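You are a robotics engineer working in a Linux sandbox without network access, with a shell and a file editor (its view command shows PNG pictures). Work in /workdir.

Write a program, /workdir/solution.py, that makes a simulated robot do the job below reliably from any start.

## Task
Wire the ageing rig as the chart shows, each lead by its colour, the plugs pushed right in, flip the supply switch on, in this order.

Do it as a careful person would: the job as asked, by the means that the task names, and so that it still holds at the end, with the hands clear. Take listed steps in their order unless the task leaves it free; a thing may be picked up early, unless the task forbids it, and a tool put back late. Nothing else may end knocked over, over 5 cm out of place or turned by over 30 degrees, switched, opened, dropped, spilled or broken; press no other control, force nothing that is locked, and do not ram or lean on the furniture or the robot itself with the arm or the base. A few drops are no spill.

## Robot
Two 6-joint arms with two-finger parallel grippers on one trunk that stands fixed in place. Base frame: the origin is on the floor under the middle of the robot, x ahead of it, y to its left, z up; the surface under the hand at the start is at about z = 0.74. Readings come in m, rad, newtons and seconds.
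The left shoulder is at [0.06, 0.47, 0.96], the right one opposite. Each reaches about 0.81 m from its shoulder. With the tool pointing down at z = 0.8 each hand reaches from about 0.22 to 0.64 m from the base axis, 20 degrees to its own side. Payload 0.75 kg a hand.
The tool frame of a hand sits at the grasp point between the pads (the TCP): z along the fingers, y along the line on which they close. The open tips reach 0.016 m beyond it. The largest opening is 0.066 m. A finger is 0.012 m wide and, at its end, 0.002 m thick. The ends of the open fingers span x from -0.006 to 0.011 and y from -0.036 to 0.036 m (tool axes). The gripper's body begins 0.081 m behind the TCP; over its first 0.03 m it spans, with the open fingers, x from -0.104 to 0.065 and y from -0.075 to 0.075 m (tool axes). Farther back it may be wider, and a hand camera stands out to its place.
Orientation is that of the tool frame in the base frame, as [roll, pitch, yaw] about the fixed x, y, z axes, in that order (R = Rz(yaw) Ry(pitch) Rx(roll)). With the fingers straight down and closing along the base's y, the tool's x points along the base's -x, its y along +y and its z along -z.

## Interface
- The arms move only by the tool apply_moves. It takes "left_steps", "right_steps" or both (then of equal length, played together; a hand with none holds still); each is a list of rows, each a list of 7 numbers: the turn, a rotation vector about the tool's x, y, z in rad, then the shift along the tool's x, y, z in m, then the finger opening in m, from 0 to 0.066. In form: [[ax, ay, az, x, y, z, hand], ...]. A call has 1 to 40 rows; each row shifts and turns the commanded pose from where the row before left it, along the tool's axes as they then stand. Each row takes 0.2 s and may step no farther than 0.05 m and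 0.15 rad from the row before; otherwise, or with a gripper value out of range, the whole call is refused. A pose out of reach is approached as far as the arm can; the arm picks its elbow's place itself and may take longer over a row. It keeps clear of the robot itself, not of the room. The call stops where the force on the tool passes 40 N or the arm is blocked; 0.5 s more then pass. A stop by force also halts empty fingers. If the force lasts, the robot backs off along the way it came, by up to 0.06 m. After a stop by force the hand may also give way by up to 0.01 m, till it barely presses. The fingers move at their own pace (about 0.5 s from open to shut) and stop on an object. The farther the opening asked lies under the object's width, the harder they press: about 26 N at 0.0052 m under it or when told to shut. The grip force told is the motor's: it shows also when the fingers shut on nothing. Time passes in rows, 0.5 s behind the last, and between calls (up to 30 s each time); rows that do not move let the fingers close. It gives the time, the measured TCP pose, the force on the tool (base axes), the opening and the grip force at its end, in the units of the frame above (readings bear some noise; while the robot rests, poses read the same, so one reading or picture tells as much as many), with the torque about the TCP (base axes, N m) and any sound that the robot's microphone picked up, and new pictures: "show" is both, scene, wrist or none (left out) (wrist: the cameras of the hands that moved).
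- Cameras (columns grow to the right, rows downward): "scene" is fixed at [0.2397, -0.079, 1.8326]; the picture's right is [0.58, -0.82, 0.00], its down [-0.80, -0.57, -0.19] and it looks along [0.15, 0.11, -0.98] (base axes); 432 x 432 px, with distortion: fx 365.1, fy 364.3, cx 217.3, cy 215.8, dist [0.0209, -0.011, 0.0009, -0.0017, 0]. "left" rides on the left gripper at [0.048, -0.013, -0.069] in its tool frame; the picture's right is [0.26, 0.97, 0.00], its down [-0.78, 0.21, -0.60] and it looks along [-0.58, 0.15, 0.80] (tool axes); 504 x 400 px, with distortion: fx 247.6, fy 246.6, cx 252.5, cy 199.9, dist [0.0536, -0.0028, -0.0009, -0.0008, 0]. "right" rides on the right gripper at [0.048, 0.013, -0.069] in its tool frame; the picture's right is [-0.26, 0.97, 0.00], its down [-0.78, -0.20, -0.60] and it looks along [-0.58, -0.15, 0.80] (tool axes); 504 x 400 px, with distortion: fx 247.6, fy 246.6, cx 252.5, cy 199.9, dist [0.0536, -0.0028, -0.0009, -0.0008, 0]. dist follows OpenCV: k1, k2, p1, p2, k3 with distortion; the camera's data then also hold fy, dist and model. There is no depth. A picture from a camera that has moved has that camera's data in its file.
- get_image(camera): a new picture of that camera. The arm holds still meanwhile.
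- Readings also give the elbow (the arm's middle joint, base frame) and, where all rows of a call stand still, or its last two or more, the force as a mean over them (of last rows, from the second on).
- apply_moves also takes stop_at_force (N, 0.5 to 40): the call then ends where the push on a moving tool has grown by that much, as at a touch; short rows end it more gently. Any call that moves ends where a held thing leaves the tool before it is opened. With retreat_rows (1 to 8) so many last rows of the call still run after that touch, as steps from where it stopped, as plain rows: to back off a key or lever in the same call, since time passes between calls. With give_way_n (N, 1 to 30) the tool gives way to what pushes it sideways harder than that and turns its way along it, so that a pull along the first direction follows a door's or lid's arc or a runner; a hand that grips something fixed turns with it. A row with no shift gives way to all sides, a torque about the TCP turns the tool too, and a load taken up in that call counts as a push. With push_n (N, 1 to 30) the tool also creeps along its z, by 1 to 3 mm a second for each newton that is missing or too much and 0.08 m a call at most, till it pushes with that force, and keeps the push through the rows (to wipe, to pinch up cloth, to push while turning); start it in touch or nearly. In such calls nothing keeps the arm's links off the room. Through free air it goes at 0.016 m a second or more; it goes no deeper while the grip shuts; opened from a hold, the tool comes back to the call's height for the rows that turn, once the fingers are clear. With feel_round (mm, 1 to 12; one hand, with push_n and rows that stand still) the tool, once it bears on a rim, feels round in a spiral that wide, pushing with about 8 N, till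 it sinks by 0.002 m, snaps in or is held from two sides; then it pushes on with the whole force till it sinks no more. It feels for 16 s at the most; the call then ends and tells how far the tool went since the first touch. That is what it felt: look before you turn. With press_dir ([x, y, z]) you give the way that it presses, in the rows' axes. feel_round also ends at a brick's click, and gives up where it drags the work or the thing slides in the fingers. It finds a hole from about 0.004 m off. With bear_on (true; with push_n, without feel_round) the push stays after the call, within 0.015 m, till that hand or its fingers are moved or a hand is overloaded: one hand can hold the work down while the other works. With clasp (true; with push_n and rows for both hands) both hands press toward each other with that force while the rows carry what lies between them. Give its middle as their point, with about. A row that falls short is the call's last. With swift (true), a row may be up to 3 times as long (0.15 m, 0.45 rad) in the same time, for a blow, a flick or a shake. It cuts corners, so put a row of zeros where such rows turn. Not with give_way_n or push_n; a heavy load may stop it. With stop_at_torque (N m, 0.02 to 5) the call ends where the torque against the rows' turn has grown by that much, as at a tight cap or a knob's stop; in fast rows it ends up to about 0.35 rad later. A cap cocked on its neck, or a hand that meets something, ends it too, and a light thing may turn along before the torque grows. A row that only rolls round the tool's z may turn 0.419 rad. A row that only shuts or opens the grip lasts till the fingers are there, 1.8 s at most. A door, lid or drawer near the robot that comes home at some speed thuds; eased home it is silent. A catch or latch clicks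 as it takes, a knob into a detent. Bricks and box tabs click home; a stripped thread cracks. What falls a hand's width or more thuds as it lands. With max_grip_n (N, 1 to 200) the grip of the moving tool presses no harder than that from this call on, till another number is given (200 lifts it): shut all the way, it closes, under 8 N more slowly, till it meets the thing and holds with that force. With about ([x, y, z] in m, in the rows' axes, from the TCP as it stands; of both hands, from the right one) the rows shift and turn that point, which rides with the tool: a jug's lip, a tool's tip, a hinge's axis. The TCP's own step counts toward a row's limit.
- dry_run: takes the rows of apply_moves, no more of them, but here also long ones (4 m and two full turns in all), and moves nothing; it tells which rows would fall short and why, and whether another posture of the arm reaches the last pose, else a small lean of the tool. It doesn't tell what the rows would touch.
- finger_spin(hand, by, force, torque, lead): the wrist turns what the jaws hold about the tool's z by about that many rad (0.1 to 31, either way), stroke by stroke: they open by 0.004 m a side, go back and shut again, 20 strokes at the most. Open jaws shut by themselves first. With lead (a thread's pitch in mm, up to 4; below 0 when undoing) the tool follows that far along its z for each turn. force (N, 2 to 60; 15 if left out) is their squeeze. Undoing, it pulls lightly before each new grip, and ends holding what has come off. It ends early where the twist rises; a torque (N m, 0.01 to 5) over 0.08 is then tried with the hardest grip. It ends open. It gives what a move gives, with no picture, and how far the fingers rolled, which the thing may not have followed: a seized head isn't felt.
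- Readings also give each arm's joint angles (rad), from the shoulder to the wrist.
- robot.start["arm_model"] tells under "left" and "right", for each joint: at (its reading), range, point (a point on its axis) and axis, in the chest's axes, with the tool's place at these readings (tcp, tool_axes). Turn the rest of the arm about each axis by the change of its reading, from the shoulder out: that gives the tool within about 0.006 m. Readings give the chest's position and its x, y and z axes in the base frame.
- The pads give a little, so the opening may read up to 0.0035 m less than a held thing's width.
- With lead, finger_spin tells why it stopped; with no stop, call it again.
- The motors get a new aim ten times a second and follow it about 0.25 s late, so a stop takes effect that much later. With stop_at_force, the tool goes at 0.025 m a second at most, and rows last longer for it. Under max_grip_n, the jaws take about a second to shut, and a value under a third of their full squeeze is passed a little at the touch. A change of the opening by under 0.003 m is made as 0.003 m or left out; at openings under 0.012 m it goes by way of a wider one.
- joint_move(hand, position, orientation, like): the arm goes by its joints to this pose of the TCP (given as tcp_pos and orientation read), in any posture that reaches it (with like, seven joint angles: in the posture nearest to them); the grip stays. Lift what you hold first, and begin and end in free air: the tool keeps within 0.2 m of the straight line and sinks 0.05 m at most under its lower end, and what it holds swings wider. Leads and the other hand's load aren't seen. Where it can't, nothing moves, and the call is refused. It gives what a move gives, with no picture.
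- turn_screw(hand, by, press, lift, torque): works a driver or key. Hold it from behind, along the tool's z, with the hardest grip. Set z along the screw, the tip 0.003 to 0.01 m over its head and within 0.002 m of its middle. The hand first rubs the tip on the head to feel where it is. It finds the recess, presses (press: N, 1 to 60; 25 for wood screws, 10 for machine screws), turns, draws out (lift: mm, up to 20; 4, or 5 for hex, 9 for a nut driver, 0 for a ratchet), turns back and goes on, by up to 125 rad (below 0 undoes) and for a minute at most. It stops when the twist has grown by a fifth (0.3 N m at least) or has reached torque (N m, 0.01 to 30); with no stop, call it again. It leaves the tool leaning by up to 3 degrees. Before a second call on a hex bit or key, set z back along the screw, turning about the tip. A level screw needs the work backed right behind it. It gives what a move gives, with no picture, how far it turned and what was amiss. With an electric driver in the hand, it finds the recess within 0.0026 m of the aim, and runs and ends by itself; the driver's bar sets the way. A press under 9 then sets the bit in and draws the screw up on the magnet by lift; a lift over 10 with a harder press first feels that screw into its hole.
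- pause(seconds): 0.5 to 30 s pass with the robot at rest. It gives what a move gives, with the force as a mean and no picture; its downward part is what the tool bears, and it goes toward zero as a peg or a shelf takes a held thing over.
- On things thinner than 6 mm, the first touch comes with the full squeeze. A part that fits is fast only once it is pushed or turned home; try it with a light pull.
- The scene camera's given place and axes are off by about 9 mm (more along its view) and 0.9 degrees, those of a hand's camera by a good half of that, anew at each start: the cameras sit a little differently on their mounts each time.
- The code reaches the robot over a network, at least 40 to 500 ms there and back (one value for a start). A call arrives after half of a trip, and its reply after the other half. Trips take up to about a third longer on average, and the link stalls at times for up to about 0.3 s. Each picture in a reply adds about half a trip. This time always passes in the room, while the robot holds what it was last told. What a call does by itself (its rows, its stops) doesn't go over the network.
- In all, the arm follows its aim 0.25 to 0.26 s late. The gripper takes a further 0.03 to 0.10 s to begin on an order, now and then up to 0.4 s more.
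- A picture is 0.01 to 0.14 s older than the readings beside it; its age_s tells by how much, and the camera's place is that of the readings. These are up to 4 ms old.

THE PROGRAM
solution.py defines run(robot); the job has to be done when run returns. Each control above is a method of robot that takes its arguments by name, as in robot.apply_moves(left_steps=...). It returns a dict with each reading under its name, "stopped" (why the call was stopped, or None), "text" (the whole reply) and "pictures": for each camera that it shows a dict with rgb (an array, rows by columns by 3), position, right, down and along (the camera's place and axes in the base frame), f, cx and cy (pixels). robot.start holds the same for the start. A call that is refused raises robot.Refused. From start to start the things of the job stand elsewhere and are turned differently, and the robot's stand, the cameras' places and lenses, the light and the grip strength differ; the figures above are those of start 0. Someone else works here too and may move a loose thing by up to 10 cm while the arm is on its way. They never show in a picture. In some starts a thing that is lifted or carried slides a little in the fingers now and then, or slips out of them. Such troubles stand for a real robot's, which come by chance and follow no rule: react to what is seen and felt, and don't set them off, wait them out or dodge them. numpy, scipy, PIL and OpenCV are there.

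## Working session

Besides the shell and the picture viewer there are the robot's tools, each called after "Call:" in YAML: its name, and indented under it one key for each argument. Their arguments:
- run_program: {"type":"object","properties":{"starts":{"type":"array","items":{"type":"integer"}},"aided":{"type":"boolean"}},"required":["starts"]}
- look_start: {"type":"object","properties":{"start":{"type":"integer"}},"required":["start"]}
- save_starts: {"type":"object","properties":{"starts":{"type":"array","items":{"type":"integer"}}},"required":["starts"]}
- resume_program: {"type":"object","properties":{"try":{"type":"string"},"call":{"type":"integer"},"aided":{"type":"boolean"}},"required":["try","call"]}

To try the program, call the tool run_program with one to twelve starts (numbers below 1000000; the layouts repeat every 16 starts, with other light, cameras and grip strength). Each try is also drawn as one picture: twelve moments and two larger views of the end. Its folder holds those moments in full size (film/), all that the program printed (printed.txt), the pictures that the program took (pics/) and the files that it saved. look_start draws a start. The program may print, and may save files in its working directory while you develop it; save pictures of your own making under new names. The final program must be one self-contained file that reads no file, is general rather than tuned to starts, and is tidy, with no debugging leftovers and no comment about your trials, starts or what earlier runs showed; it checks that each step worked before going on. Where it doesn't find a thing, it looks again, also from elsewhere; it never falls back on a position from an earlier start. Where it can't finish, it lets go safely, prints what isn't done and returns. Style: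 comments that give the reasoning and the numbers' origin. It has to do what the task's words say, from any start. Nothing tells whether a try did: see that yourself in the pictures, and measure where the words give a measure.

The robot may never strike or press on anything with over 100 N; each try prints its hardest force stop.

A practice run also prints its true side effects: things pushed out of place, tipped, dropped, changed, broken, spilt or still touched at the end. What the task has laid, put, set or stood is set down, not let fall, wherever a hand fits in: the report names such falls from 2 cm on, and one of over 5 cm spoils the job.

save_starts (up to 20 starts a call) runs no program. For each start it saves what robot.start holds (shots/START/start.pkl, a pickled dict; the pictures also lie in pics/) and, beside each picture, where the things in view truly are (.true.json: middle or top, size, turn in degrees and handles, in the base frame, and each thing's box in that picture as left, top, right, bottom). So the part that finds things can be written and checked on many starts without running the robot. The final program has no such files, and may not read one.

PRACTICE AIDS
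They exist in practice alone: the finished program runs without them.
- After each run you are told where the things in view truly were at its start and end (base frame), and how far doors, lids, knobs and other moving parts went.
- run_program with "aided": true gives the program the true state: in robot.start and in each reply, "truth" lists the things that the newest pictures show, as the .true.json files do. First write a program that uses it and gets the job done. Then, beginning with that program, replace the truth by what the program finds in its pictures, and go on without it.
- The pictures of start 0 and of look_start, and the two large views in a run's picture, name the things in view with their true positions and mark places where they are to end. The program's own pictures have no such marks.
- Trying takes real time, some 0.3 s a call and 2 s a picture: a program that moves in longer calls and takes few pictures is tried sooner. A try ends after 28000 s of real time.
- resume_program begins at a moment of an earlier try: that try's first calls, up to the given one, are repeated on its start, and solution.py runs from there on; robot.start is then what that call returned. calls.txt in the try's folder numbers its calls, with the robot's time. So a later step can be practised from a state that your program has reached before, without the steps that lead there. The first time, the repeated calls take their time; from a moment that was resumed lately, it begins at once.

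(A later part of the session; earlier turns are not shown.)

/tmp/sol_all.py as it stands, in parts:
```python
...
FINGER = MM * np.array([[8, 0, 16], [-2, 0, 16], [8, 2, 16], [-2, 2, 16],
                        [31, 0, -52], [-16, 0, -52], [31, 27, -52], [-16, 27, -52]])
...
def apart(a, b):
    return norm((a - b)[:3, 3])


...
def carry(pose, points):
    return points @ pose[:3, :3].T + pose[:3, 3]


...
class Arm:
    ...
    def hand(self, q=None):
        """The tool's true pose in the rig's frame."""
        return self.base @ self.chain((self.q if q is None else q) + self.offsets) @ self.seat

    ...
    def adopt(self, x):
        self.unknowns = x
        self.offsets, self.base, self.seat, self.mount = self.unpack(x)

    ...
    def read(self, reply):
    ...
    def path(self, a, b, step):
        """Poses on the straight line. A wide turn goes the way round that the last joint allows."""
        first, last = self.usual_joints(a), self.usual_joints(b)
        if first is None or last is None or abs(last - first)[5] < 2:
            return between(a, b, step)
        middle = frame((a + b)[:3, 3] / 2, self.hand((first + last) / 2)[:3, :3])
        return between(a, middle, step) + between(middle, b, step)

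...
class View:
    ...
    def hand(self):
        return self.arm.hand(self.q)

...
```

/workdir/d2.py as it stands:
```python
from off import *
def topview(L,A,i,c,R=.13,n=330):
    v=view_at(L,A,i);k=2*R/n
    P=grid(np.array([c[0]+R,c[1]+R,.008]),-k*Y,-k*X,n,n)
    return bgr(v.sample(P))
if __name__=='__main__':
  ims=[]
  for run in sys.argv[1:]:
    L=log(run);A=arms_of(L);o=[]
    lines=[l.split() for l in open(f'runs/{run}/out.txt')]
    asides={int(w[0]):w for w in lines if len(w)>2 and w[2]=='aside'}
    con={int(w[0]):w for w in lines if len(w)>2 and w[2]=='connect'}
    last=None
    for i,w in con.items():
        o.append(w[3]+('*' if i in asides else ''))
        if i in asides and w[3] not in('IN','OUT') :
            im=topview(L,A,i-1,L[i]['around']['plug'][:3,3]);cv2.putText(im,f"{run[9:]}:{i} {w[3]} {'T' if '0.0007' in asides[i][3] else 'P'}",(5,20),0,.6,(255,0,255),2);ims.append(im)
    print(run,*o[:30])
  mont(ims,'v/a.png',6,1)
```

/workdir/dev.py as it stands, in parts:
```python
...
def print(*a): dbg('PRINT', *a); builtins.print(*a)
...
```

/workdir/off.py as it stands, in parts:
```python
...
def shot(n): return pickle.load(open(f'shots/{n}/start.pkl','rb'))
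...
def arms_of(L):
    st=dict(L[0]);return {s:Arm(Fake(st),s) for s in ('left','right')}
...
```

```bash
cd /workdir && cat > e12.py <<'E'
from d16 import *
import os
for run in sorted(os.listdir('runs')):
    if run[:3] not in('010','011','012','015','016') or not os.path.exists(f'runs/{run}/log.pkl'): continue
    lines=[l.split() for l in open(f'runs/{run}/out.txt')]
    ks=[int(w[0]) for w in lines if len(w)>3 and (w[2]=='aside' and w[3].startswith('(0.0007') or w[2]=='haul')]
    if not ks: continue
    L=log(run);A=arms_of([shot(int(run[9:]))] if run[:3] in('015','016') else L)
    for k in ks:
        j=next((j for j in range(k,min(k+9,len(L))) if L[j]['tag'].startswith('shut')),None)
        if j is None: print(run,k,'no shut');continue
        e=L[j];a=A[e['side']];c=e['cal'][a.side];a.origin=c[0];a.adopt(c[1]);a.read(e);h=a.hand();w=a.opening
        j2=next((i for i in range(j,len(L)) if L[i]['tag'].startswith('let_go')),j+1)
        a.read(L[j2-1]);h2=a.hand()
        print(run,k,'roll %.0f'%np.degrees(np.arcsin(h[2,1])),'low %.1f'%(carry(h,FINGER[:2])[:,2].min()*1e3),'w %.1f %.1f'%(w*1e3,a.opening*1e3),'dist %.0f'%(apart(h,h2)*1e3),'pop' if any('pop' in L[i]['text'] for i in range(j,j2+1)) else '')
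E
python3 e12.py
```

```text
010_start16 191 roll 0 low 1.2 w 1.8 1.8 dist 32 
010_start16 206 roll 0 low 1.0 w 1.8 1.8 dist 34 
010_start16 221 roll 0 low 1.3 w 1.8 1.8 dist 49 
010_start16 236 roll 0 low 1.0 w 1.8 1.6 dist 53 
010_start16 254 roll 0 low 1.1 w 2.1 2.1 dist 19 
010_start16 269 roll 0 low 1.3 w 2.3 2.3 dist 38 
010_start16 284 roll 0 low 1.3 w 1.6 1.6 dist 41 
010_start16 299 roll 0 low 1.0 w 1.8 1.8 dist 55 
010_start16 416 roll 15 low 4.5 w 1.8 1.8 dist 38 
010_start16 431 roll 15 low 1.9 w 1.6 1.6 dist 46 
010_start16 446 roll 15 low 4.8 w 1.8 1.8 dist 43 
010_start16 461 roll 15 low 4.0 w 2.1 2.1 dist 54 
010_start16 480 roll -0 low 1.1 w 1.8 1.8 dist 44 
010_start16 520 roll -0 low 1.0 w 1.8 1.8 dist 41 
010_start16 535 roll -0 low 1.0 w 1.8 1.6 dist 35 
010_start16 565 roll -0 low 1.0 w 1.6 1.6 dist 55 
010_start16 580 roll 15 low 2.2 w 1.6 1.6 dist 55 
010_start16 598 roll 15 low 2.2 w 1.8 1.8 dist 41 
010_start16 613 roll 15 low 3.8 w 1.8 1.8 dist 56 
010_start16 631 roll 0 low 1.0 w 1.6 1.6 dist 46 
010_start16 677 roll -0 low 1.4 w 2.3 2.5 dist 20 
010_start16 695 roll -0 low 1.4 w 2.3 2.3 dist 32 
010_start16 713 roll -0 low 1.6 w 2.3 2.3 dist 58 
010_start16 731 roll -0 low 1.5 w 2.3 2.3 dist 44 
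010_start16 746 roll -0 low 1.3 w 2.3 2.3 dist 41 
010_start16 761 roll -0 low 1.6 w 2.3 2.3 dist 45 
010_start16 776 roll -0 low 1.2 w 2.3 2.3 dist 51 
010_start16 794 roll -0 low 1.5 w 1.8 1.8 dist 30 
010_start19 108 roll 0 low 1.3 w 2.0 2.0 dist 27 
010_start19 123 roll 0 low 0.9 w 1.8 1.8 dist 36 
010_start19 138 roll 0 low 1.1 w 2.2 2.2 dist 33 
010_start19 153 roll 0 low 1.1 w 2.0 2.0 dist 50 
010_start19 168 roll -0 low 1.1 w 2.0 2.0 dist 56 
010_start19 186 roll 0 low 0.9 w 1.8 1.8 dist 38 
010_start19 201 roll 0 low 1.0 w 2.0 2.0 dist 33 
010_start19 216 roll 0 low 1.3 w 2.2 2.2 dist 46 
010_start19 231 roll -0 low 1.0 w 2.0 1.8 dist 56 
010_start19 270 roll -0 low 1.0 w 2.2 2.2 dist 19 
010_start19 307 roll -0 low 1.1 w 2.2 2.2 dist 37 
010_start19 387 roll 15 low 2.6 w 2.6 2.6 dist 29 
010_start19 402 roll 15 low 2.3 w 2.8 2.8 dist 41 
010_start19 417 roll 15 low 4.5 w 2.2 2.0 dist 46 
010_start19 432 roll 15 low 2.7 w 2.6 2.6 dist 56 
010_start19 450 roll 15 low 2.3 w 2.8 2.8 dist 26 
010_start19 465 roll 15 low 4.2 w 2.6 2.4 dist 32 
010_start19 480 roll 15 low 3.3 w 2.4 2.4 dist 47 
010_start19 495 roll 15 low 2.5 w 2.8 2.8 dist 57 
010_start19 513 roll 15 low 3.2 w 2.8 2.8 dist 23 
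010_start19 528 roll 15 low 3.7 w 2.6 2.6 dist 35 
010_start19 543 roll 15 low 2.7 w 2.8 2.8 dist 44 
010_start19 558 roll 15 low 2.5 w 2.8 2.8 dist 57 
010_start19 576 roll 15 low 3.8 w 2.8 2.6 dist 28 
010_start19 591 roll 15 low 3.8 w 2.6 2.4 dist 40 
010_start19 606 roll 15 low 2.2 w 2.8 2.8 dist 49 
010_start19 621 roll 15 low 3.5 w 2.6 2.4 dist 55 
010_start19 662 roll 0 low 1.9 w 2.6 2.6 dist 28 
010_start19 677 roll 0 low 1.0 w 2.0 2.0 dist 33 
010_start19 692 roll 0 low 1.1 w 1.8 1.8 dist 30 
010_start19 707 roll -0 low 1.2 w 1.8 1.8 dist 52 
010_start19 741 roll -0 low 1.1 w 1.8 1.8 dist 30 
010_start19 756 roll 0 low 1.1 w 2.0 2.0 dist 34 
010_start19 771 roll -0 low 1.2 w 2.2 2.2 dist 50 
010_start19 786 roll 0 low 1.2 w 2.0 2.0 dist 54 
010_start19 804 roll -0 low 1.3 w 2.2 2.2 dist 61 
010_start19 819 roll 0 low 0.9 w 1.8 2.0 dist 42 
010_start19 834 roll -0 low 1.1 w 2.0 2.0 dist 83 
010_start19 874 roll 15 low 2.2 w 2.6 2.4 dist 38 
010_start19 889 roll 15 low 2.2 w 2.8 2.8 dist 28 
010_start19 904 roll 15 low 4.3 w 2.4 2.2 dist 34 
010_start19 919 roll 15 low 2.7 w 2.0 2.0 dist 49 
010_start19 934 roll 15 low 3.5 w 2.6 2.4 dist 51 
010_start19 952 roll 15 low 5.0 w 2.2 2.0 dist 23 
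010_start19 967 roll 15 low 2.0 w 2.6 2.6 dist 36 
010_start19 982 roll 15 low 4.5 w 2.4 2.4 dist 42 
010_start19 997 roll 15 low 3.0 w 2.2 2.2 dist 49 
010_start19 1015 roll 15 low 3.1 w 2.0 2.0 dist 30 
010_start19 1030 roll 15 low 2.4 w 1.8 1.8 dist 38 
010_start19 1045 roll 15 low 3.7 w 2.0 2.0 dist 45 
010_start19 1060 roll 15 low 4.0 w 2.8 2.8 dist 49 
010_start19 1078 roll 15 low 3.7 w 2.0 2.0 dist 32 
010_start19 1093 roll 15 low 4.1 w 2.2 2.4 dist 40 
010_start19 1108 roll 15 low 2.1 w 1.8 1.8 dist 49 
010_start19 1123 roll 15 low 2.0 w 2.0 2.0 dist 52 
010_start19 1141 roll 15 low 4.9 w 2.8 2.8 dist 33 
010_start19 1156 roll 15 low 2.1 w 2.0 2.0 dist 41 
010_start19 1171 roll 15 low 4.9 w 2.0 2.0 dist 46 
010_start19 1186 roll 15 low 2.6 w 2.2 2.2 dist 47 
010_start19 1204 roll 15 low 2.6 w 2.2 2.2 dist 30 
010_start19 1219 roll 15 low 2.7 w 2.0 2.0 dist 36 
010_start19 1234 roll 15 low 2.7 w 2.8 2.4 dist 42 
010_start19 1249 roll 15 low 2.2 w 1.8 1.8 dist 59 
010_start19 1267 roll 15 low 3.3 w 2.0 2.0 dist 27 
010_start19 1282 roll 15 low 2.4 w 2.0 2.0 dist 35 
010_start19 1297 roll 15 low 2.9 w 2.2 2.2 dist 42 
010_start19 1312 roll 16 low 3.0 w 2.2 2.2 dist 52 
010_start19 1330 roll 15 low 1.8 w 2.0 2.0 dist 29 
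010_start19 1345 roll 15 low 1.9 w 1.8 1.8 dist 37 
010_start19 1360 roll 16 low 4.8 w 2.2 2.0 dist 41 
010_start19 1375 roll 15 low 2.2 w 2.8 2.8 dist 58 
010_start19 1393 roll 15 low 2.3 w 2.8 2.8 dist 30 
010_start19 1408 roll 15 low 2.2 w 2.6 2.6 dist 37 
010_start19 1423 roll 16 low 3.8 w 2.4 2.2 dist 46 
010_start19 1441 roll 15 low 3.1 w 2.8 2.2 dist 28 
010_start19 1456 roll 15 low 2.7 w 2.8 2.8 dist 22 
010_start19 1471 roll 15 low 3.6 w 2.8 2.6 dist 35 
010_start19 1486 roll 15 low 3.2 w 2.0 2.0 dist 49 
010_start19 1501 roll 15 low 4.0 w 2.0 2.0 dist 56 
010_start19 1519 roll 15 low 2.9 w 2.8 2.8 dist 34 
010_start19 1534 roll 15 low 3.0 w 2.0 2.0 dist 37 
010_start19 1549 roll 0 low 1.3 w 2.4 2.2 dist 48 
010_start19 1564 roll 15 low 2.4 w 1.8 1.8 dist 57 
010_start19 1582 roll 15 low 4.9 w 2.8 2.8 dist 27 
010_start19 1597 roll 15 low 2.3 w 2.0 2.0 dist 35 
010_start19 1612 roll 15 low 2.5 w 2.2 2.2 dist 47 
010_start19 1627 roll 15 low 2.1 w 2.8 2.8 dist 51 
010_start19 1645 roll 14 low 3.2 w 2.8 2.4 dist 28 
010_start19 1660 roll 15 low 3.9 w 2.2 2.2 dist 36 
010_start19 1675 roll 0 low 1.2 w 1.8 1.8 dist 45 
010_start19 1690 roll 15 low 3.1 w 2.0 2.0 dist 54 
010_start19 1708 roll 15 low 3.8 w 2.0 2.0 dist 26 
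010_start19 1723 roll 15 low 3.7 w 2.8 2.6 dist 38 
010_start19 1738 roll 15 low 2.7 w 2.6 2.6 dist 41 
010_start19 1753 roll 16 low 4.1 w 2.0 2.0 dist 60 
010_start19 1771 roll 15 low 4.1 w 2.8 2.8 dist 28 
010_start19 1786 roll 15 low 2.2 w 2.2 2.2 dist 32 
010_start19 1801 roll 15 low 2.3 w 2.6 2.4 dist 45 
010_start19 1816 roll 15 low 2.0 w 2.0 2.0 dist 51 
010_start19 1834 roll 15 low 4.1 w 2.0 2.0 dist 35 
010_start19 1849 roll 15 low 3.8 w 2.2 2.2 dist 33 
010_start19 1864 roll 15 low 4.1 w 2.4 2.2 dist 43 
010_start19 1879 roll -0 low 1.1 w 1.8 1.8 dist 76 
010_start19 1897 roll 0 low 1.1 w 2.4 2.4 dist 35 
010_start19 1912 roll -0 low 1.2 w 2.2 2.2 dist 42 
010_start19 1927 roll 15 low 3.9 w 2.2 2.2 dist 41 
010_start19 1942 roll 15 low 2.3 w 2.6 2.6 dist 54 
010_start20 141 roll 0 low 1.4 w 2.1 2.1 dist 22 
010_start20 204 roll -15 low 2.7 w 2.5 2.3 dist 25 
010_start20 219 roll -15 low 3.3 w 1.9 1.9 dist 47 
010_start20 253 roll -15 low 3.6 w 1.9 1.9 dist 40 
010_start20 268 roll -15 low 2.6 w 2.3 2.3 dist 32 
010_start20 283 roll -15 low 3.3 w 2.3 2.3 dist 39 
010_start20 298 roll -15 low 3.8 w 2.5 2.5 dist 56 
010_start20 364 roll -0 low 1.0 w 2.3 2.3 dist 15 
010_start20 404 roll -0 low 1.1 w 2.5 2.5 dist 5 
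010_start20 448 roll 0 low 0.9 w 2.5 2.5 dist 36 
010_start20 464 roll -15 low 3.1 w 2.3 2.3 dist 14 
010_start20 479 roll -15 low 2.2 w 2.7 2.5 dist 38 
010_start20 494 roll -15 low 3.1 w 2.3 2.3 dist 51 
010_start20 509 roll -15 low 2.9 w 2.1 1.9 dist 50 
010_start20 529 roll -15 low 2.9 w 2.7 2.5 dist 32 
010_start22 130 roll 0 low -0.2 w 2.5 2.5 dist 14 
010_start22 220 roll -0 low 0.9 w 2.3 2.3 dist 22 
010_start22 235 roll -15 low 3.1 w 2.5 2.5 dist 30 
010_start22 250 roll -15 low 4.3 w 2.3 2.1 dist 37 
010_start22 265 roll -15 low 1.8 w 2.7 2.5 dist 51 
010_start22 280 roll -15 low 2.4 w 1.9 1.9 dist 54 
010_start22 297 roll -15 low 3.4 w 2.3 2.3 dist 36 
010_start22 312 roll -15 low 3.3 w 2.5 2.5 dist 43 
010_start22 327 roll -15 low 1.7 w 2.5 2.5 dist 44 
010_start22 342 roll -15 low 4.4 w 2.3 2.3 dist 47 
010_start23 86 roll 15 low 3.1 w 2.4 2.4 dist 81 
010_start23 101 roll 16 low 4.7 w 2.1 2.1 dist 37 
010_start23 116 roll 15 low 1.8 w 1.9 1.8 dist 43 
010_start23 131 roll 15 low 2.1 w 1.9 1.8 dist 52 
010_start23 166 roll 15 low 1.9 w 1.9 1.9 dist 60 
010_start23 181 roll 15 low 3.3 w 1.9 1.9 dist 43 
010_start23 196 roll 15 low 2.0 w 2.2 2.2 dist 56 
010_start23 235 roll 0 low 1.2 w 1.9 1.9 dist 27 
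010_start23 370 roll -0 low 1.4 w 1.9 1.9 dist 46 
010_start23 386 roll 16 low 4.9 w 2.5 2.5 dist 39 
010_start23 401 roll 15 low 3.9 w 2.2 2.2 dist 42 
010_start23 416 roll 15 low 4.2 w 2.2 2.4 dist 45 
010_start23 431 roll 15 low 3.0 w 2.1 2.1 dist 61 
010_start23 446 roll 15 low 5.3 w 2.9 3.0 dist 27 
010_start23 461 roll 15 low 4.3 w 1.9 1.9 dist 24 
010_start23 476 roll 15 low 2.3 w 2.2 2.2 dist 40 
010_start23 491 roll 15 low 4.0 w 2.2 2.2 dist 48 
010_start23 510 roll 0 low 1.1 w 1.8 1.9 dist 48 
010_start23 525 roll -0 low 1.1 w 2.1 1.9 dist 26 
010_start23 590 roll 15 low 2.9 w 2.9 2.5 dist 36 
010_start23 605 roll 15 low 4.2 w 2.5 2.2 dist 37 
010_start23 620 roll 15 low 2.4 w 2.5 2.5 dist 46 
010_start23 635 roll 15 low 3.1 w 2.5 2.5 dist 59 
010_start23 653 roll 15 low 5.3 w 2.5 2.5 dist 22 
010_start23 668 roll 15 low 2.8 w 5.1 2.4 dist 36 
010_start23 686 roll 15 low 2.7 w 2.9 2.7 dist 53 
010_start23 704 roll 15 low 5.2 w 2.2 2.2 dist 35 
010_start23 719 roll -0 low 1.5 w 2.2 2.5 dist 33 
010_start23 734 roll -0 low 1.5 w 2.2 2.2 dist 45 
010_start23 749 roll 15 low 2.9 w 2.7 2.5 dist 54 
010_start23 767 roll 15 low 3.4 w 2.5 2.4 dist 28 
010_start23 782 roll 15 low 2.5 w 2.5 2.5 dist 31 
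010_start23 797 roll 16 low 3.2 w 2.5 2.5 dist 50 
010_start23 812 roll 15 low 4.0 w 2.5 2.4 dist 58 
010_start23 830 roll 15 low 2.4 w 2.5 2.5 dist 25 
010_start23 845 roll 15 low 3.9 w 2.7 2.5 dist 35 
010_start23 863 roll 15 low 3.8 w 2.5 2.1 dist 54 
010_start23 881 roll 15 low 3.1 w 2.9 2.9 dist 36 
010_start23 896 roll -0 low 1.6 w 1.9 1.9 dist 33 
010_start23 911 roll 15 low 2.7 w 2.9 2.9 dist 57 
010_start23 926 roll 15 low 2.7 w 2.9 2.7 dist 58 
010_start23 944 roll 15 low 2.5 w 2.5 2.5 dist 26 
010_start24 96 roll 15 low 2.4 w 2.7 2.7 dist 32 
010_start24 111 roll 0 low 0.2 w 2.5 2.3 dist 34 
010_start24 125 roll -0 low 0.9 w 2.5 2.5 dist 35 
010_start24 139 roll -0 low 0.4 w 2.5 2.5 dist 48 
010_start24 154 roll 0 low 0.8 w 2.9 2.9 dist 54 
010_start24 168 roll -0 low -0.7 w 2.1 2.1 dist 24 
010_start24 206 roll 16 low 4.0 w 2.1 2.1 dist 21 
010_start24 221 roll 15 low 3.5 w 2.3 2.3 dist 27 
010_start24 236 roll 15 low 4.1 w 2.1 2.1 dist 34 
010_start24 250 roll 15 low 3.8 w 2.3 2.1 dist 46 
010_start24 264 roll 15 low 1.1 w 2.3 2.1 dist 60 
010_start24 355 roll 1 low 1.1 w 2.7 2.7 dist 17 
010_start24 440 roll 0 low -0.3 w 2.7 2.7 dist 15 
010_start24 480 roll 0 low -0.7 w 2.5 2.5 dist 28 
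010_start24 495 roll 0 low 2.0 w 2.7 2.5 dist 39 
010_start24 510 roll 15 low 2.9 w 2.3 2.5 dist 35 
010_start24 525 roll 15 low 3.3 w 2.3 2.1 dist 45 
010_start24 543 roll 15 low 4.3 w 2.5 2.5 dist 15 
010_start24 557 roll 15 low 2.1 w 2.7 2.5 dist 30 
010_start24 575 roll 15 low 2.5 w 2.5 2.3 dist 51 
010_start24 590 roll 15 low 2.3 w 2.1 2.1 dist 57 
010_start24 607 roll 15 low 2.5 w 2.5 2.5 dist 27 
010_start24 621 roll 15 low 3.4 w 2.3 2.1 dist 41 
010_start24 635 roll 15 low 3.3 w 2.5 2.3 dist 43 
010_start24 650 roll 15 low 3.7 w 2.1 1.9 dist 54 
010_start24 667 roll 15 low 3.6 w 1.9 1.7 dist 23 
010_start24 682 roll 15 low 2.9 w 2.1 1.9 dist 33 
010_start24 696 roll 0 low -0.7 w 1.7 1.7 dist 49 
010_start24 711 roll -0 low -0.6 w 1.7 1.7 dist 60 
010_start24 729 roll 15 low 2.5 w 2.1 2.1 dist 38 
010_start24 743 roll 15 low 2.5 w 2.1 2.1 dist 34 
010_start24 757 roll -0 low -0.0 w 2.1 2.1 dist 44 
010_start24 772 roll -0 low -0.7 w 2.3 2.3 dist 56 
010_start24 790 roll 15 low 3.3 w 2.3 2.1 dist 43 
010_start24 804 roll 15 low 3.1 w 2.5 2.5 dist 31 
010_start24 818 roll -0 low 0.3 w 2.1 2.1 dist 46 
010_start24 833 roll 15 low 2.0 w 2.9 2.9 dist 53 
010_start24 851 roll 15 low 5.4 w 2.7 2.7 dist 24 
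010_start24 865 roll 15 low 3.2 w 2.5 2.5 dist 33 
010_start24 880 roll 15 low 2.7 w 2.1 2.1 dist 44 
010_start24 894 roll 15 low 3.1 w 2.7 2.7 dist 59 
010_start24 911 roll 15 low 3.1 w 3.0 3.0 dist 25 
010_start24 925 roll 15 low 2.8 w 2.7 2.7 dist 36 
010_start24 940 roll 0 low -1.4 w 2.1 2.1 dist 45 
010_start24 955 roll 15 low 2.9 w 2.9 2.9 dist 57 
010_start24 972 roll 15 low 4.6 w 2.7 2.7 dist 34 
010_start24 986 roll -0 low -0.9 w 1.9 1.9 dist 33 
010_start24 1001 roll 15 low 2.7 w 2.7 2.7 dist 45 
010_start24 1015 roll 15 low 3.6 w 2.9 2.9 dist 49 
010_start24 1033 roll 15 low 4.2 w 2.3 2.3 dist 41 
010_start24 1048 roll 15 low 3.7 w 2.5 2.3 dist 35 
010_start24 1062 roll 15 low 2.8 w 2.7 2.7 dist 43 
010_start24 1076 roll -0 low -0.1 w 1.7 1.7 dist 45 
010_start24 1094 roll 15 low 4.1 w 2.1 2.1 dist 23 
010_start24 1109 roll 15 low 2.2 w 2.5 2.5 dist 34 
010_start24 1123 roll -0 low -0.9 w 1.9 1.9 dist 47 
010_start24 1138 roll 0 low 1.5 w 1.7 1.7 dist 61 
010_start24 1155 roll 15 low 2.5 w 2.1 2.1 dist 46 
010_start24 1169 roll 15 low 1.3 w 2.7 2.5 dist 35 
010_start24 1184 roll 15 low 4.6 w 2.7 2.5 dist 44 
010_start24 1198 roll 15 low 3.6 w 2.3 2.1 dist 53 
010_start24 1216 roll 15 low 0.9 w 2.5 2.3 dist 20 
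010_start24 1231 roll 15 low 2.9 w 2.3 2.3 dist 36 
010_start24 1246 roll 15 low 3.5 w 2.3 2.3 dist 46 
010_start24 1261 roll 15 low 3.4 w 2.1 2.1 dist 60 
010_start24 1278 roll 15 low 2.3 w 2.5 2.5 dist 44 
010_start24 1292 roll 15 low 2.5 w 2.7 2.7 dist 43 
010_start24 1307 roll 15 low 4.4 w 2.3 2.3 dist 44 
010_start24 1321 roll 15 low 3.6 w 2.5 2.5 dist 51 
010_start24 1339 roll 15 low 1.4 w 2.5 2.5 dist 20 
010_start24 1354 roll 15 low 1.8 w 2.3 2.1 dist 34 
010_start24 1368 roll 0 low -0.6 w 1.7 1.7 dist 42 
010_start24 1382 roll 15 low 2.8 w 2.5 2.5 dist 57 
010_start24 1400 roll 15 low 2.9 w 2.5 2.3 dist 26 
010_start24 1415 roll 15 low 2.0 w 2.3 2.3 dist 34 
010_start24 1430 roll 15 low 2.3 w 2.7 2.5 dist 47 
010_start24 1445 roll 15 low 3.3 w 2.1 2.1 dist 58 
010_start24 1463 roll 15 low 2.0 w 2.7 2.5 dist 33 
010_start24 1478 roll 15 low 3.3 w 2.3 2.1 dist 33 
010_start24 1492 roll 15 low 2.8 w 2.1 2.1 dist 45 
010_start24 1507 roll 15 low 3.3 w 2.3 2.1 dist 63 
010_start24 1524 roll 15 low 2.3 w 2.5 2.3 dist 45 
010_start24 1538 roll 15 low 2.4 w 2.7 2.7 dist 43 
010_start24 1553 roll 15 low 4.0 w 2.3 2.1 dist 44 
010_start24 1568 roll 15 low 2.5 w 2.5 2.5 dist 53 
010_start24 1586 roll 15 low 0.4 w 2.3 2.3 dist 27 
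010_start24 1601 roll 15 low 2.6 w 2.3 2.3 dist 34 
010_start24 1616 roll 15 low 2.6 w 2.7 2.7 dist 46 
010_start24 1631 roll 15 low 4.1 w 2.3 2.1 dist 53 
010_start24 1649 roll 15 low 3.1 w 2.1 2.1 dist 20 
010_start24 1663 roll 15 low 2.6 w 2.7 2.7 dist 33 
< truncated lines 294-474 >
010_start27 1442 roll -15 low 2.0 w 2.5 2.3 dist 55 
010_start27 1460 roll -15 low 4.7 w 2.7 2.6 dist 23 
010_start27 1475 roll -15 low 2.3 w 2.3 2.3 dist 36 
010_start27 1490 roll -0 low 0.8 w 1.8 1.8 dist 47 
010_start27 1505 roll -15 low 2.2 w 2.9 2.9 dist 52 
010_start27 1523 roll -15 low 2.9 w 2.1 2.1 dist 33 
010_start27 1538 roll -15 low 1.9 w 2.0 2.0 dist 36 
010_start27 1553 roll -0 low 0.8 w 2.0 2.0 dist 47 
010_start27 1568 roll -15 low 3.3 w 2.2 2.2 dist 57 
010_start27 1586 roll -15 low 1.7 w 2.3 2.3 dist 23 
010_start27 1601 roll -15 low 4.0 w 2.2 2.3 dist 32 
010_start27 1616 roll 0 low 1.6 w 2.0 2.0 dist 47 
010_start27 1630 roll -15 low 4.5 w 2.3 2.5 dist 57 
010_start27 1648 roll -15 low 3.3 w 2.0 2.0 dist 30 
010_start27 1663 roll -15 low 2.8 w 2.2 2.2 dist 37 
010_start27 1678 roll -15 low 2.5 w 2.1 2.1 dist 40 
010_start27 1693 roll -15 low 2.9 w 2.1 2.1 dist 58 
010_start27 1711 roll -15 low 2.4 w 2.7 2.6 dist 23 
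010_start27 1726 roll -15 low 4.3 w 2.3 2.0 dist 34 
010_start27 1741 roll -15 low 2.2 w 2.0 2.0 dist 44 
010_start27 1756 roll -15 low 3.8 w 2.5 2.5 dist 59 
010_start27 1774 roll -15 low 2.1 w 2.7 2.6 dist 41 
010_start27 1789 roll -15 low 4.8 w 2.1 2.0 dist 37 
010_start27 1804 roll -15 low 2.5 w 2.6 2.5 dist 42 
010_start27 1819 roll -15 low 3.9 w 2.1 2.1 dist 60 
010_start27 1837 roll -0 low 1.0 w 2.3 2.3 dist 23 
010_start27 1852 roll -15 low 2.2 w 2.9 2.9 dist 40 
010_start27 1867 roll -15 low 3.7 w 2.6 2.5 dist 45 
010_start27 1882 roll -15 low 2.2 w 2.0 2.0 dist 54 
010_start29 155 roll 0 low 0.7 w 2.0 2.0 dist 29 
010_start29 170 roll 0 low 0.3 w 2.4 2.4 dist 24 
010_start29 207 roll 15 low 3.0 w 2.7 2.7 dist 21 
010_start29 222 roll 15 low 3.9 w 2.0 2.0 dist 32 
010_start29 237 roll 16 low 4.0 w 2.4 2.4 dist 39 
010_start29 252 roll 15 low 3.4 w 2.7 2.4 dist 45 
010_start29 267 roll 15 low 2.5 w 2.4 2.4 dist 60 
010_start29 331 roll 15 low 3.8 w 2.4 2.0 dist 37 
010_start29 346 roll -0 low 0.8 w 2.0 2.0 dist 34 
010_start29 360 roll -0 low 0.9 w 2.4 2.7 dist 45 
010_start29 401 roll 0 low 1.3 w 2.0 2.0 dist 24 
010_start29 416 roll 0 low 1.1 w 2.0 2.0 dist 32 
010_start29 480 roll -15 low 2.0 w 2.0 2.0 dist 77 
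010_start29 498 roll -16 low 2.0 w 2.0 2.0 dist 50 
010_start29 513 roll -15 low 3.2 w 2.4 2.4 dist 31 
010_start29 528 roll -15 low 2.1 w 2.7 2.7 dist 32 
010_start29 543 roll 0 low 1.1 w 1.7 1.7 dist 42 
010_start29 558 roll -15 low 4.9 w 2.0 2.0 dist 51 
010_start29 576 roll -15 low 2.3 w 2.7 2.7 dist 38 
010_start29 591 roll -15 low 2.3 w 2.7 2.7 dist 33 
010_start29 606 roll -15 low 3.9 w 2.7 2.7 dist 52 
010_start29 621 roll -15 low 1.9 w 2.0 1.7 dist 52 
010_start29 639 roll -15 low 4.5 w 2.4 2.4 dist 42 
010_start29 654 roll -15 low 3.9 w 2.0 2.0 dist 42 
010_start29 669 roll -15 low 3.7 w 2.0 2.0 dist 42 
010_start29 684 roll -15 low 3.3 w 2.0 2.0 dist 61 
010_start29 702 roll -15 low 3.3 w 2.4 2.4 dist 30 
010_start29 717 roll -15 low 3.5 w 2.7 2.7 dist 40 
010_start29 732 roll -15 low 3.2 w 2.0 2.0 dist 48 
010_start29 748 roll -0 low 0.5 w 1.7 1.7 dist 57 
010_start29 767 roll -15 low 4.5 w 2.7 2.7 dist 56 
010_start29 782 roll -15 low 1.9 w 2.0 2.0 dist 37 
010_start29 797 roll -15 low 3.9 w 2.0 2.0 dist 48 
010_start29 812 roll -15 low 2.3 w 2.7 2.7 dist 54 
010_start29 830 roll 0 low 1.1 w 2.0 2.0 dist 32 
010_start29 845 roll -15 low 2.6 w 2.7 2.7 dist 33 
010_start29 860 roll -15 low 3.0 w 2.0 2.0 dist 47 
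010_start29 875 roll -15 low 3.8 w 2.0 2.0 dist 55 
010_start29 893 roll 0 low 1.1 w 1.7 1.7 dist 40 
010_start29 908 roll 0 low 1.1 w 2.0 2.0 dist 44 
010_start29 923 roll 0 low 1.1 w 1.7 1.7 dist 42 
010_start29 938 roll -0 low 1.0 w 2.0 1.7 dist 50 
010_start29 956 roll -15 low 3.5 w 2.7 2.7 dist 41 
010_start29 971 roll -15 low 2.6 w 2.4 2.4 dist 37 
010_start29 986 roll -15 low 4.8 w 2.4 2.4 dist 53 
010_start29 1001 roll -15 low 2.9 w 2.0 2.0 dist 54 
010_start29 1019 roll -15 low 2.6 w 2.4 2.4 dist 37 
010_start29 1034 roll -15 low 2.1 w 2.7 2.7 dist 35 
010_start29 1049 roll 0 low 1.4 w 1.7 1.7 dist 39 
010_start29 1064 roll -15 low 3.5 w 2.0 2.0 dist 51 
010_start29 1082 roll -15 low 2.1 w 2.7 2.4 dist 39 
010_start29 1097 roll -15 low 2.4 w 2.7 2.4 dist 38 
010_start29 1112 roll -15 low 2.0 w 1.7 1.7 dist 50 
010_start29 1127 roll -15 low 2.0 w 1.7 1.7 dist 59 
010_start29 1145 roll -15 low 2.7 w 2.7 2.7 dist 36 
010_start29 1160 roll -15 low 2.5 w 2.7 2.7 dist 29 
010_start29 1175 roll -15 low 2.7 w 7.8 7.8 dist 0 
010_start29 1186 roll -15 low 2.9 w 2.7 2.4 dist 34 
010_start29 1201 roll -15 low 2.0 w 2.0 2.0 dist 33 
010_start29 1216 roll -15 low 2.8 w 2.0 2.0 dist 36 
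010_start29 1231 roll -15 low 4.4 w 2.0 2.0 dist 51 
010_start29 1246 roll -15 low 3.7 w 2.0 2.0 dist 53 
010_start29 1264 roll -15 low 3.0 w 2.0 2.0 dist 34 
010_start29 1279 roll 0 low 1.1 w 1.7 1.7 dist 37 
010_start29 1294 roll -15 low 5.2 w 2.0 2.0 dist 43 
010_start29 1309 roll -15 low 3.7 w 2.0 2.0 dist 51 
010_start29 1327 roll -15 low 2.7 w 2.0 2.0 dist 36 
010_start29 1342 roll -15 low 2.3 w 2.7 2.7 dist 35 
010_start29 1357 roll -15 low 1.9 w 2.0 2.0 dist 42 
010_start29 1372 roll -15 low 2.8 w 2.0 2.0 dist 59 
010_start29 1390 roll -16 low 4.6 w 2.0 2.0 dist 33 
010_start29 1405 roll -15 low 2.9 w 2.7 2.7 dist 34 
010_start29 1420 roll -15 low 2.5 w 2.7 2.7 dist 46 
010_start29 1435 roll -15 low 2.9 w 2.0 2.0 dist 56 
010_start29 1453 roll -15 low 2.8 w 2.7 2.4 dist 35 
010_start29 1468 roll -15 low 2.8 w 2.4 2.4 dist 38 
010_start29 1483 roll -16 low 4.4 w 2.4 2.4 dist 51 
010_start29 1498 roll -15 low 3.9 w 2.0 2.0 dist 55 
010_start29 1516 roll -15 low 4.1 w 2.0 2.0 dist 42 
010_start29 1531 roll -16 low 4.6 w 2.4 2.0 dist 36 
010_start29 1546 roll -15 low 2.3 w 2.7 2.7 dist 46 
010_start29 1561 roll -15 low 3.0 w 2.4 2.4 dist 52 
010_start29 1579 roll -15 low 4.2 w 2.7 2.4 dist 26 
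010_start29 1594 roll -15 low 2.9 w 2.4 2.0 dist 40 
010_start29 1609 roll -15 low 2.9 w 2.0 2.0 dist 47 
010_start29 1624 roll 0 low 1.0 w 1.7 1.7 dist 53 
010_start29 1642 roll -15 low 3.5 w 2.7 2.4 dist 32 
010_start29 1657 roll -15 low 4.5 w 2.7 2.7 dist 38 
010_start29 1672 roll -15 low 2.1 w 2.7 2.7 dist 47 
010_start29 1687 roll -15 low 2.0 w 2.7 2.7 dist 55 
010_start29 1705 roll -15 low 4.8 w 2.4 2.4 dist 25 
010_start29 1720 roll -15 low 4.0 w 2.7 2.4 dist 39 
010_start29 1735 roll -15 low 2.0 w 2.7 2.7 dist 44 
010_start29 1750 roll -15 low 2.6 w 2.0 2.0 dist 53 
010_start29 1768 roll -15 low 2.7 w 2.7 2.7 dist 26 
010_start29 1783 roll -15 low 3.5 w 2.7 2.4 dist 40 
010_start29 1798 roll -15 low 2.7 w 2.7 2.7 dist 46 
010_start29 1813 roll -15 low 4.3 w 2.0 2.0 dist 54 
010_start30 35 roll 15 low 3.7 w 2.9 2.9 dist 27 
010_start30 50 roll 15 low 3.0 w 2.6 2.6 dist 23 
010_start30 65 roll 15 low 4.3 w 2.6 2.6 dist 37 
010_start30 80 roll 15 low 2.9 w 2.9 2.9 dist 46 
010_start30 95 roll 15 low 3.5 w 2.9 2.9 dist 57 
010_start30 112 roll 15 low 2.8 w 2.9 2.6 dist 21 
010_start30 127 roll 15 low 1.4 w 2.9 2.9 dist 34 
010_start30 142 roll 15 low 2.3 w 2.9 2.9 dist 47 
010_start30 157 roll 15 low 3.2 w 2.9 2.9 dist 55 
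010_start30 175 roll 15 low 3.1 w 2.9 2.9 dist 24 
010_start30 215 roll -0 low 0.4 w 2.6 2.6 dist 32 
010_start30 230 roll -0 low 0.3 w 2.2 2.2 dist 36 
010_start30 245 roll -0 low 0.0 w 2.6 2.6 dist 45 
010_start30 260 roll -0 low 0.2 w 2.6 2.6 dist 53 
010_start30 308 roll -0 low 0.4 w 2.6 2.2 dist 25 
010_start30 322 roll 0 low 0.7 w 2.6 2.6 dist 20 
010_start30 407 roll 0 low 0.5 w 2.6 2.6 dist 37 
010_start30 496 roll 15 low 3.3 w 3.2 3.2 dist 33 
010_start30 513 roll 15 low 3.0 w 2.9 2.9 dist 46 
010_start30 533 roll 15 low 2.0 w 2.9 2.9 dist 34 
010_start30 551 roll -0 low 0.4 w 2.2 2.2 dist 34 
010_start30 568 roll -0 low 0.4 w 2.2 2.2 dist 52 
010_start30 610 roll 15 low 3.2 w 0.0 0.0 dist 0 
010_start30 620 roll 0 low 1.2 w 2.2 2.2 dist 20 
010_start30 649 roll -0 low 0.9 w 2.2 2.2 dist 41 
010_start30 663 roll 15 low 2.2 w 2.2 2.2 dist 26 
010_start30 692 roll 15 low 2.3 w 2.2 0.0 dist 10 
010_start30 720 roll -15 low 3.2 w 2.9 2.9 dist 40 
010_start30 737 roll -15 low 2.1 w 2.6 2.6 dist 38 
010_start30 754 roll -15 low 1.7 w 2.6 2.6 dist 52 
010_start30 770 roll 0 low 0.8 w 2.6 2.6 dist 31 
010_start30 785 roll 0 low 0.6 w 2.2 2.2 dist 20 
010_start31 227 roll 0 low 0.7 w 2.1 2.1 dist 47 
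010_start31 242 roll 0 low 0.8 w 3.0 3.0 dist 28 
010_start31 257 roll 0 low 0.8 w 2.5 2.3 dist 31 
010_start31 272 roll 0 low 0.7 w 2.3 2.1 dist 65 
010_start31 292 roll -15 low 4.3 w 2.3 2.1 dist 22 
010_start31 307 roll -16 low 2.7 w 2.5 2.5 dist 23 
010_start31 322 roll -15 low 3.1 w 2.8 2.5 dist 37 
010_start31 337 roll -15 low 4.4 w 2.3 2.3 dist 39 
010_start31 352 roll -15 low 3.7 w 2.5 2.5 dist 56 
010_start31 370 roll -15 low 3.0 w 2.5 2.5 dist 26 
010_start31 385 roll -15 low 1.4 w 2.8 2.5 dist 43 
010_start31 400 roll -15 low 1.5 w 2.8 2.8 dist 44 
010_start31 415 roll -15 low 4.1 w 2.5 2.3 dist 52 
010_start31 431 roll 0 low 0.8 w 2.8 2.5 dist 72 
010_start31 445 roll -15 low 1.7 w 2.8 2.8 dist 24 
010_start31 460 roll -15 low 3.0 w 2.8 2.8 dist 23 
010_start31 475 roll -15 low 3.3 w 2.8 2.5 dist 40 
010_start31 490 roll -15 low 4.1 w 2.3 2.3 dist 42 
010_start31 505 roll -15 low 3.1 w 2.8 2.8 dist 55 
010_start31 558 roll -15 low 3.4 w 2.3 2.3 dist 34 
010_start31 573 roll -15 low 2.6 w 2.5 2.5 dist 32 
010_start31 588 roll -15 low 2.7 w 2.1 2.1 dist 46 
010_start31 603 roll -15 low 3.8 w 2.3 2.3 dist 49 
010_start31 644 roll 0 low 1.4 w 3.0 3.0 dist 87 
010_start31 659 roll 0 low 0.9 w 2.1 2.1 dist 21 
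010_start31 674 roll 0 low 1.3 w 17.3 17.3 dist 0 
010_start31 685 roll 0 low 1.0 w 2.3 2.3 dist 130 
010_start31 698 roll 0 low 1.2 w 2.8 2.8 dist 28 
010_start31 714 roll -15 low 3.1 w 2.1 2.1 dist 30 
010_start31 729 roll -15 low 2.5 w 2.3 2.3 dist 36 
010_start31 744 roll -15 low 2.9 w 2.3 2.3 dist 48 
010_start31 759 roll -16 low 2.5 w 2.3 2.3 dist 58 
010_start31 777 roll -15 low 2.6 w 2.5 2.5 dist 45 
010_start31 792 roll -15 low 2.7 w 2.8 2.5 dist 41 
010_start31 807 roll -15 low 3.2 w 2.3 2.3 dist 43 
010_start31 822 roll -15 low 3.9 w 2.3 2.3 dist 57 
010_start31 838 roll 0 low 1.4 w 2.5 2.5 dist 60 
010_start31 853 roll 0 low 0.9 w 2.1 2.1 dist 29 
010_start31 868 roll 0 low 0.6 w 2.3 2.3 dist 17 
010_start31 883 roll 0 low 1.0 w 2.5 2.3 dist 43 
010_start31 898 roll 0 low 1.0 w 11.3 11.3 dist 0 
010_start31 913 roll -15 low 2.3 w 2.3 2.3 dist 35 
010_start31 928 roll -15 low 1.5 w 2.1 2.1 dist 40 
010_start31 943 roll -15 low 2.9 w 2.8 2.8 dist 33 
010_start31 958 roll -15 low 4.3 w 2.8 2.8 dist 44 
010_start31 973 roll -15 low 1.6 w 2.3 2.3 dist 57 
010_start31 993 roll -15 low 2.2 w 8.0 8.0 dist 0 
010_start31 1008 roll -0 low 3.8 w 2.8 0.0 dist 61 
010_start31 1023 roll 0 low 1.6 w 3.0 3.0 dist 22 
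010_start31 1038 roll 0 low 0.9 w 2.5 2.3 dist 36 
010_start31 1053 roll 1 low 0.7 w 2.5 2.5 dist 41 
010_start31 1071 roll -0 low 1.2 w 2.3 2.3 dist 97 
010_start31 1085 roll 0 low 1.2 w 2.1 2.1 dist 44 
010_start31 1101 roll -15 low 2.5 w 2.3 2.3 dist 35 
010_start31 1116 roll -15 low 3.4 w 2.1 2.1 dist 36 
010_start31 1131 roll -15 low 2.4 w 2.1 2.1 dist 50 
010_start31 1147 roll 0 low 1.3 w 11.3 11.3 dist 0 
010_start31 1159 roll -15 low 2.3 w 2.3 2.3 dist 51 
010_start31 1174 roll -15 low 2.9 w 2.3 2.3 dist 24 
010_start31 1189 roll -15 low 3.7 w 2.3 2.3 dist 41 
010_start31 1204 roll -15 low 2.4 w 2.3 2.3 dist 45 
010_start31 1219 roll -15 low 2.9 w 2.8 2.8 dist 58 
010_start31 1235 roll -0 low 1.0 w 2.1 2.1 dist 75 
010_start31 1250 roll 1 low 1.0 w 2.3 2.3 dist 26 
010_start31 1265 roll 0 low 0.8 w 2.5 2.5 dist 37 
010_start31 1279 roll -0 low 2.7 w 2.1 2.3 dist 42 
010_start31 1294 roll 0 low 1.4 w 2.5 2.5 dist 51 
010_start31 1312 roll 0 low 3.7 w 2.8 2.5 dist 91 
010_start31 1326 roll -15 low 2.7 w 2.8 2.8 dist 40 
010_start31 1341 roll -15 low 3.4 w 2.8 2.8 dist 39 
010_start31 1356 roll -15 low 1.8 w 2.5 2.5 dist 38 
010_start31 1371 roll -15 low 2.6 w 2.5 2.8 dist 47 
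010_start31 1386 roll -15 low 3.0 w 2.1 2.1 dist 60 
010_start31 1404 roll -15 low 3.5 w 2.3 2.3 dist 39 
010_start31 1419 roll -15 low 4.1 w 2.8 2.8 dist 38 
010_start31 1434 roll -15 low 1.8 w 2.8 2.8 dist 43 
010_start31 1449 roll -15 low 3.6 w 2.8 2.8 dist 54 
010_start31 1465 roll 0 low 1.1 w 2.3 2.3 dist 57 
010_start31 1480 roll 0 low 0.9 w 2.3 2.3 dist 32 
010_start31 1522 roll 0 low 0.7 w 2.1 2.1 dist 44 
010_start31 1538 roll 0 low 1.7 w 2.1 2.1 dist 24 
010_start31 1553 roll -0 low 1.5 w 2.1 2.1 dist 27 
010_start31 1569 roll -15 low 3.7 w 2.8 2.8 dist 54 
010_start31 1584 roll -15 low 4.3 w 2.8 2.8 dist 53 
010_start31 1602 roll -15 low 4.2 w 2.5 2.5 dist 35 
010_start31 1617 roll -15 low 2.9 w 2.3 2.3 dist 38 
010_start31 1632 roll -15 low 2.5 w 2.3 2.3 dist 52 
010_start31 1647 roll -15 low 1.7 w 2.3 2.3 dist 52 
011_start33 235 roll -0 low 0.5 w 2.5 2.5 dist 24 
011_start33 302 roll -0 low 1.6 w 2.5 2.5 dist 34 
011_start34 193 roll -15 low 3.1 w 2.6 2.6 dist 46 
011_start34 236 roll -15 low 2.1 w 2.6 2.6 dist 41 
011_start35 242 roll -0 low 0.9 w 2.2 2.2 dist 52 
011_start36 189 roll -0 low 1.5 w 2.4 2.4 dist 49 
011_start36 275 roll 0 low 1.1 w 2.2 2.2 dist 56 
011_start37 158 roll 0 low 1.3 w 2.3 2.3 dist 19 
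011_start39 312 roll 0 low 1.8 w 2.3 2.3 dist 22 
011_start40 159 roll 0 low 0.9 w 3.0 3.0 dist 18 
011_start40 177 roll 0 low 0.9 w 1.8 1.8 dist 35 
011_start40 217 roll 0 low -0.0 w 2.3 2.3 dist 20 
011_start40 307 roll 0 low 0.6 w 2.5 2.5 dist 5 
011_start42 211 roll 1 low 1.3 w 2.9 2.9 dist 25 
011_start42 252 roll -0 low 1.3 w 2.4 2.5 dist 35 
011_start44 215 roll 0 low 0.9 w 2.3 2.0 dist 19 
011_start45 311 roll -15 low 4.5 w 2.0 2.0 dist 20 
012_start39 150 roll 0 low 1.1 w 2.3 2.3 dist 28 
012_start50 198 roll -15 low 2.3 w 2.6 2.6 dist 44 
012_start50 240 roll -15 low 2.6 w 2.9 2.9 dist 38 
012_start54 131 roll 0 low 0.4 w 2.4 2.4 dist 14 
012_start54 266 roll -0 low 0.7 w 2.8 2.8 dist 85 pop
012_start54 350 roll -0 low 0.6 w 2.0 2.0 dist 63 
012_start55 121 roll 0 low 1.3 w 2.1 2.1 dist 32 
012_start56 239 roll -0 low -0.9 w 2.8 2.8 dist 45 
012_start56 254 roll 0 low 0.2 w 2.3 2.3 dist 31 
012_start57 178 roll 0 low 1.1 w 2.6 2.6 dist 51 
012_start57 192 roll -0 low -0.2 w 1.9 1.9 dist 23 
012_start58 291 roll 0 low 1.0 w 2.5 2.5 dist 44 
012_start59 149 roll 0 low 1.0 w 2.4 2.4 dist 31 
012_start61 233 roll 0 low 0.4 w 2.4 2.4 dist 26 
012_start61 247 roll 0 low 0.7 w 2.7 2.7 dist 21 
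012_start62 272 roll -0 low 3.1 w 3.0 2.7 dist 20 
012_start62 290 roll -0 low 3.2 w 3.0 3.0 dist 18 
012_start62 308 roll -0 low 1.2 w 3.0 2.7 dist 124 
015_start74 16 roll -0 low 0.9 w 2.2 2.2 dist 189 
015_start74 35 roll 15 low 2.8 w 2.8 2.8 dist 35 
016_start73 16 roll 0 low -0.2 w 2.7 2.7 dist 201 
016_start73 49 roll 15 low 3.5 w 0.0 0.0 dist 0 
016_start73 79 roll -0 low 0.2 w 2.4 2.4 dist 200 
016_start73 98 roll -0 low -0.1 w 1.0 1.0 dist 243 
016_start73 114 roll -15 low 1.6 w 3.1 3.1 dist 44 
```

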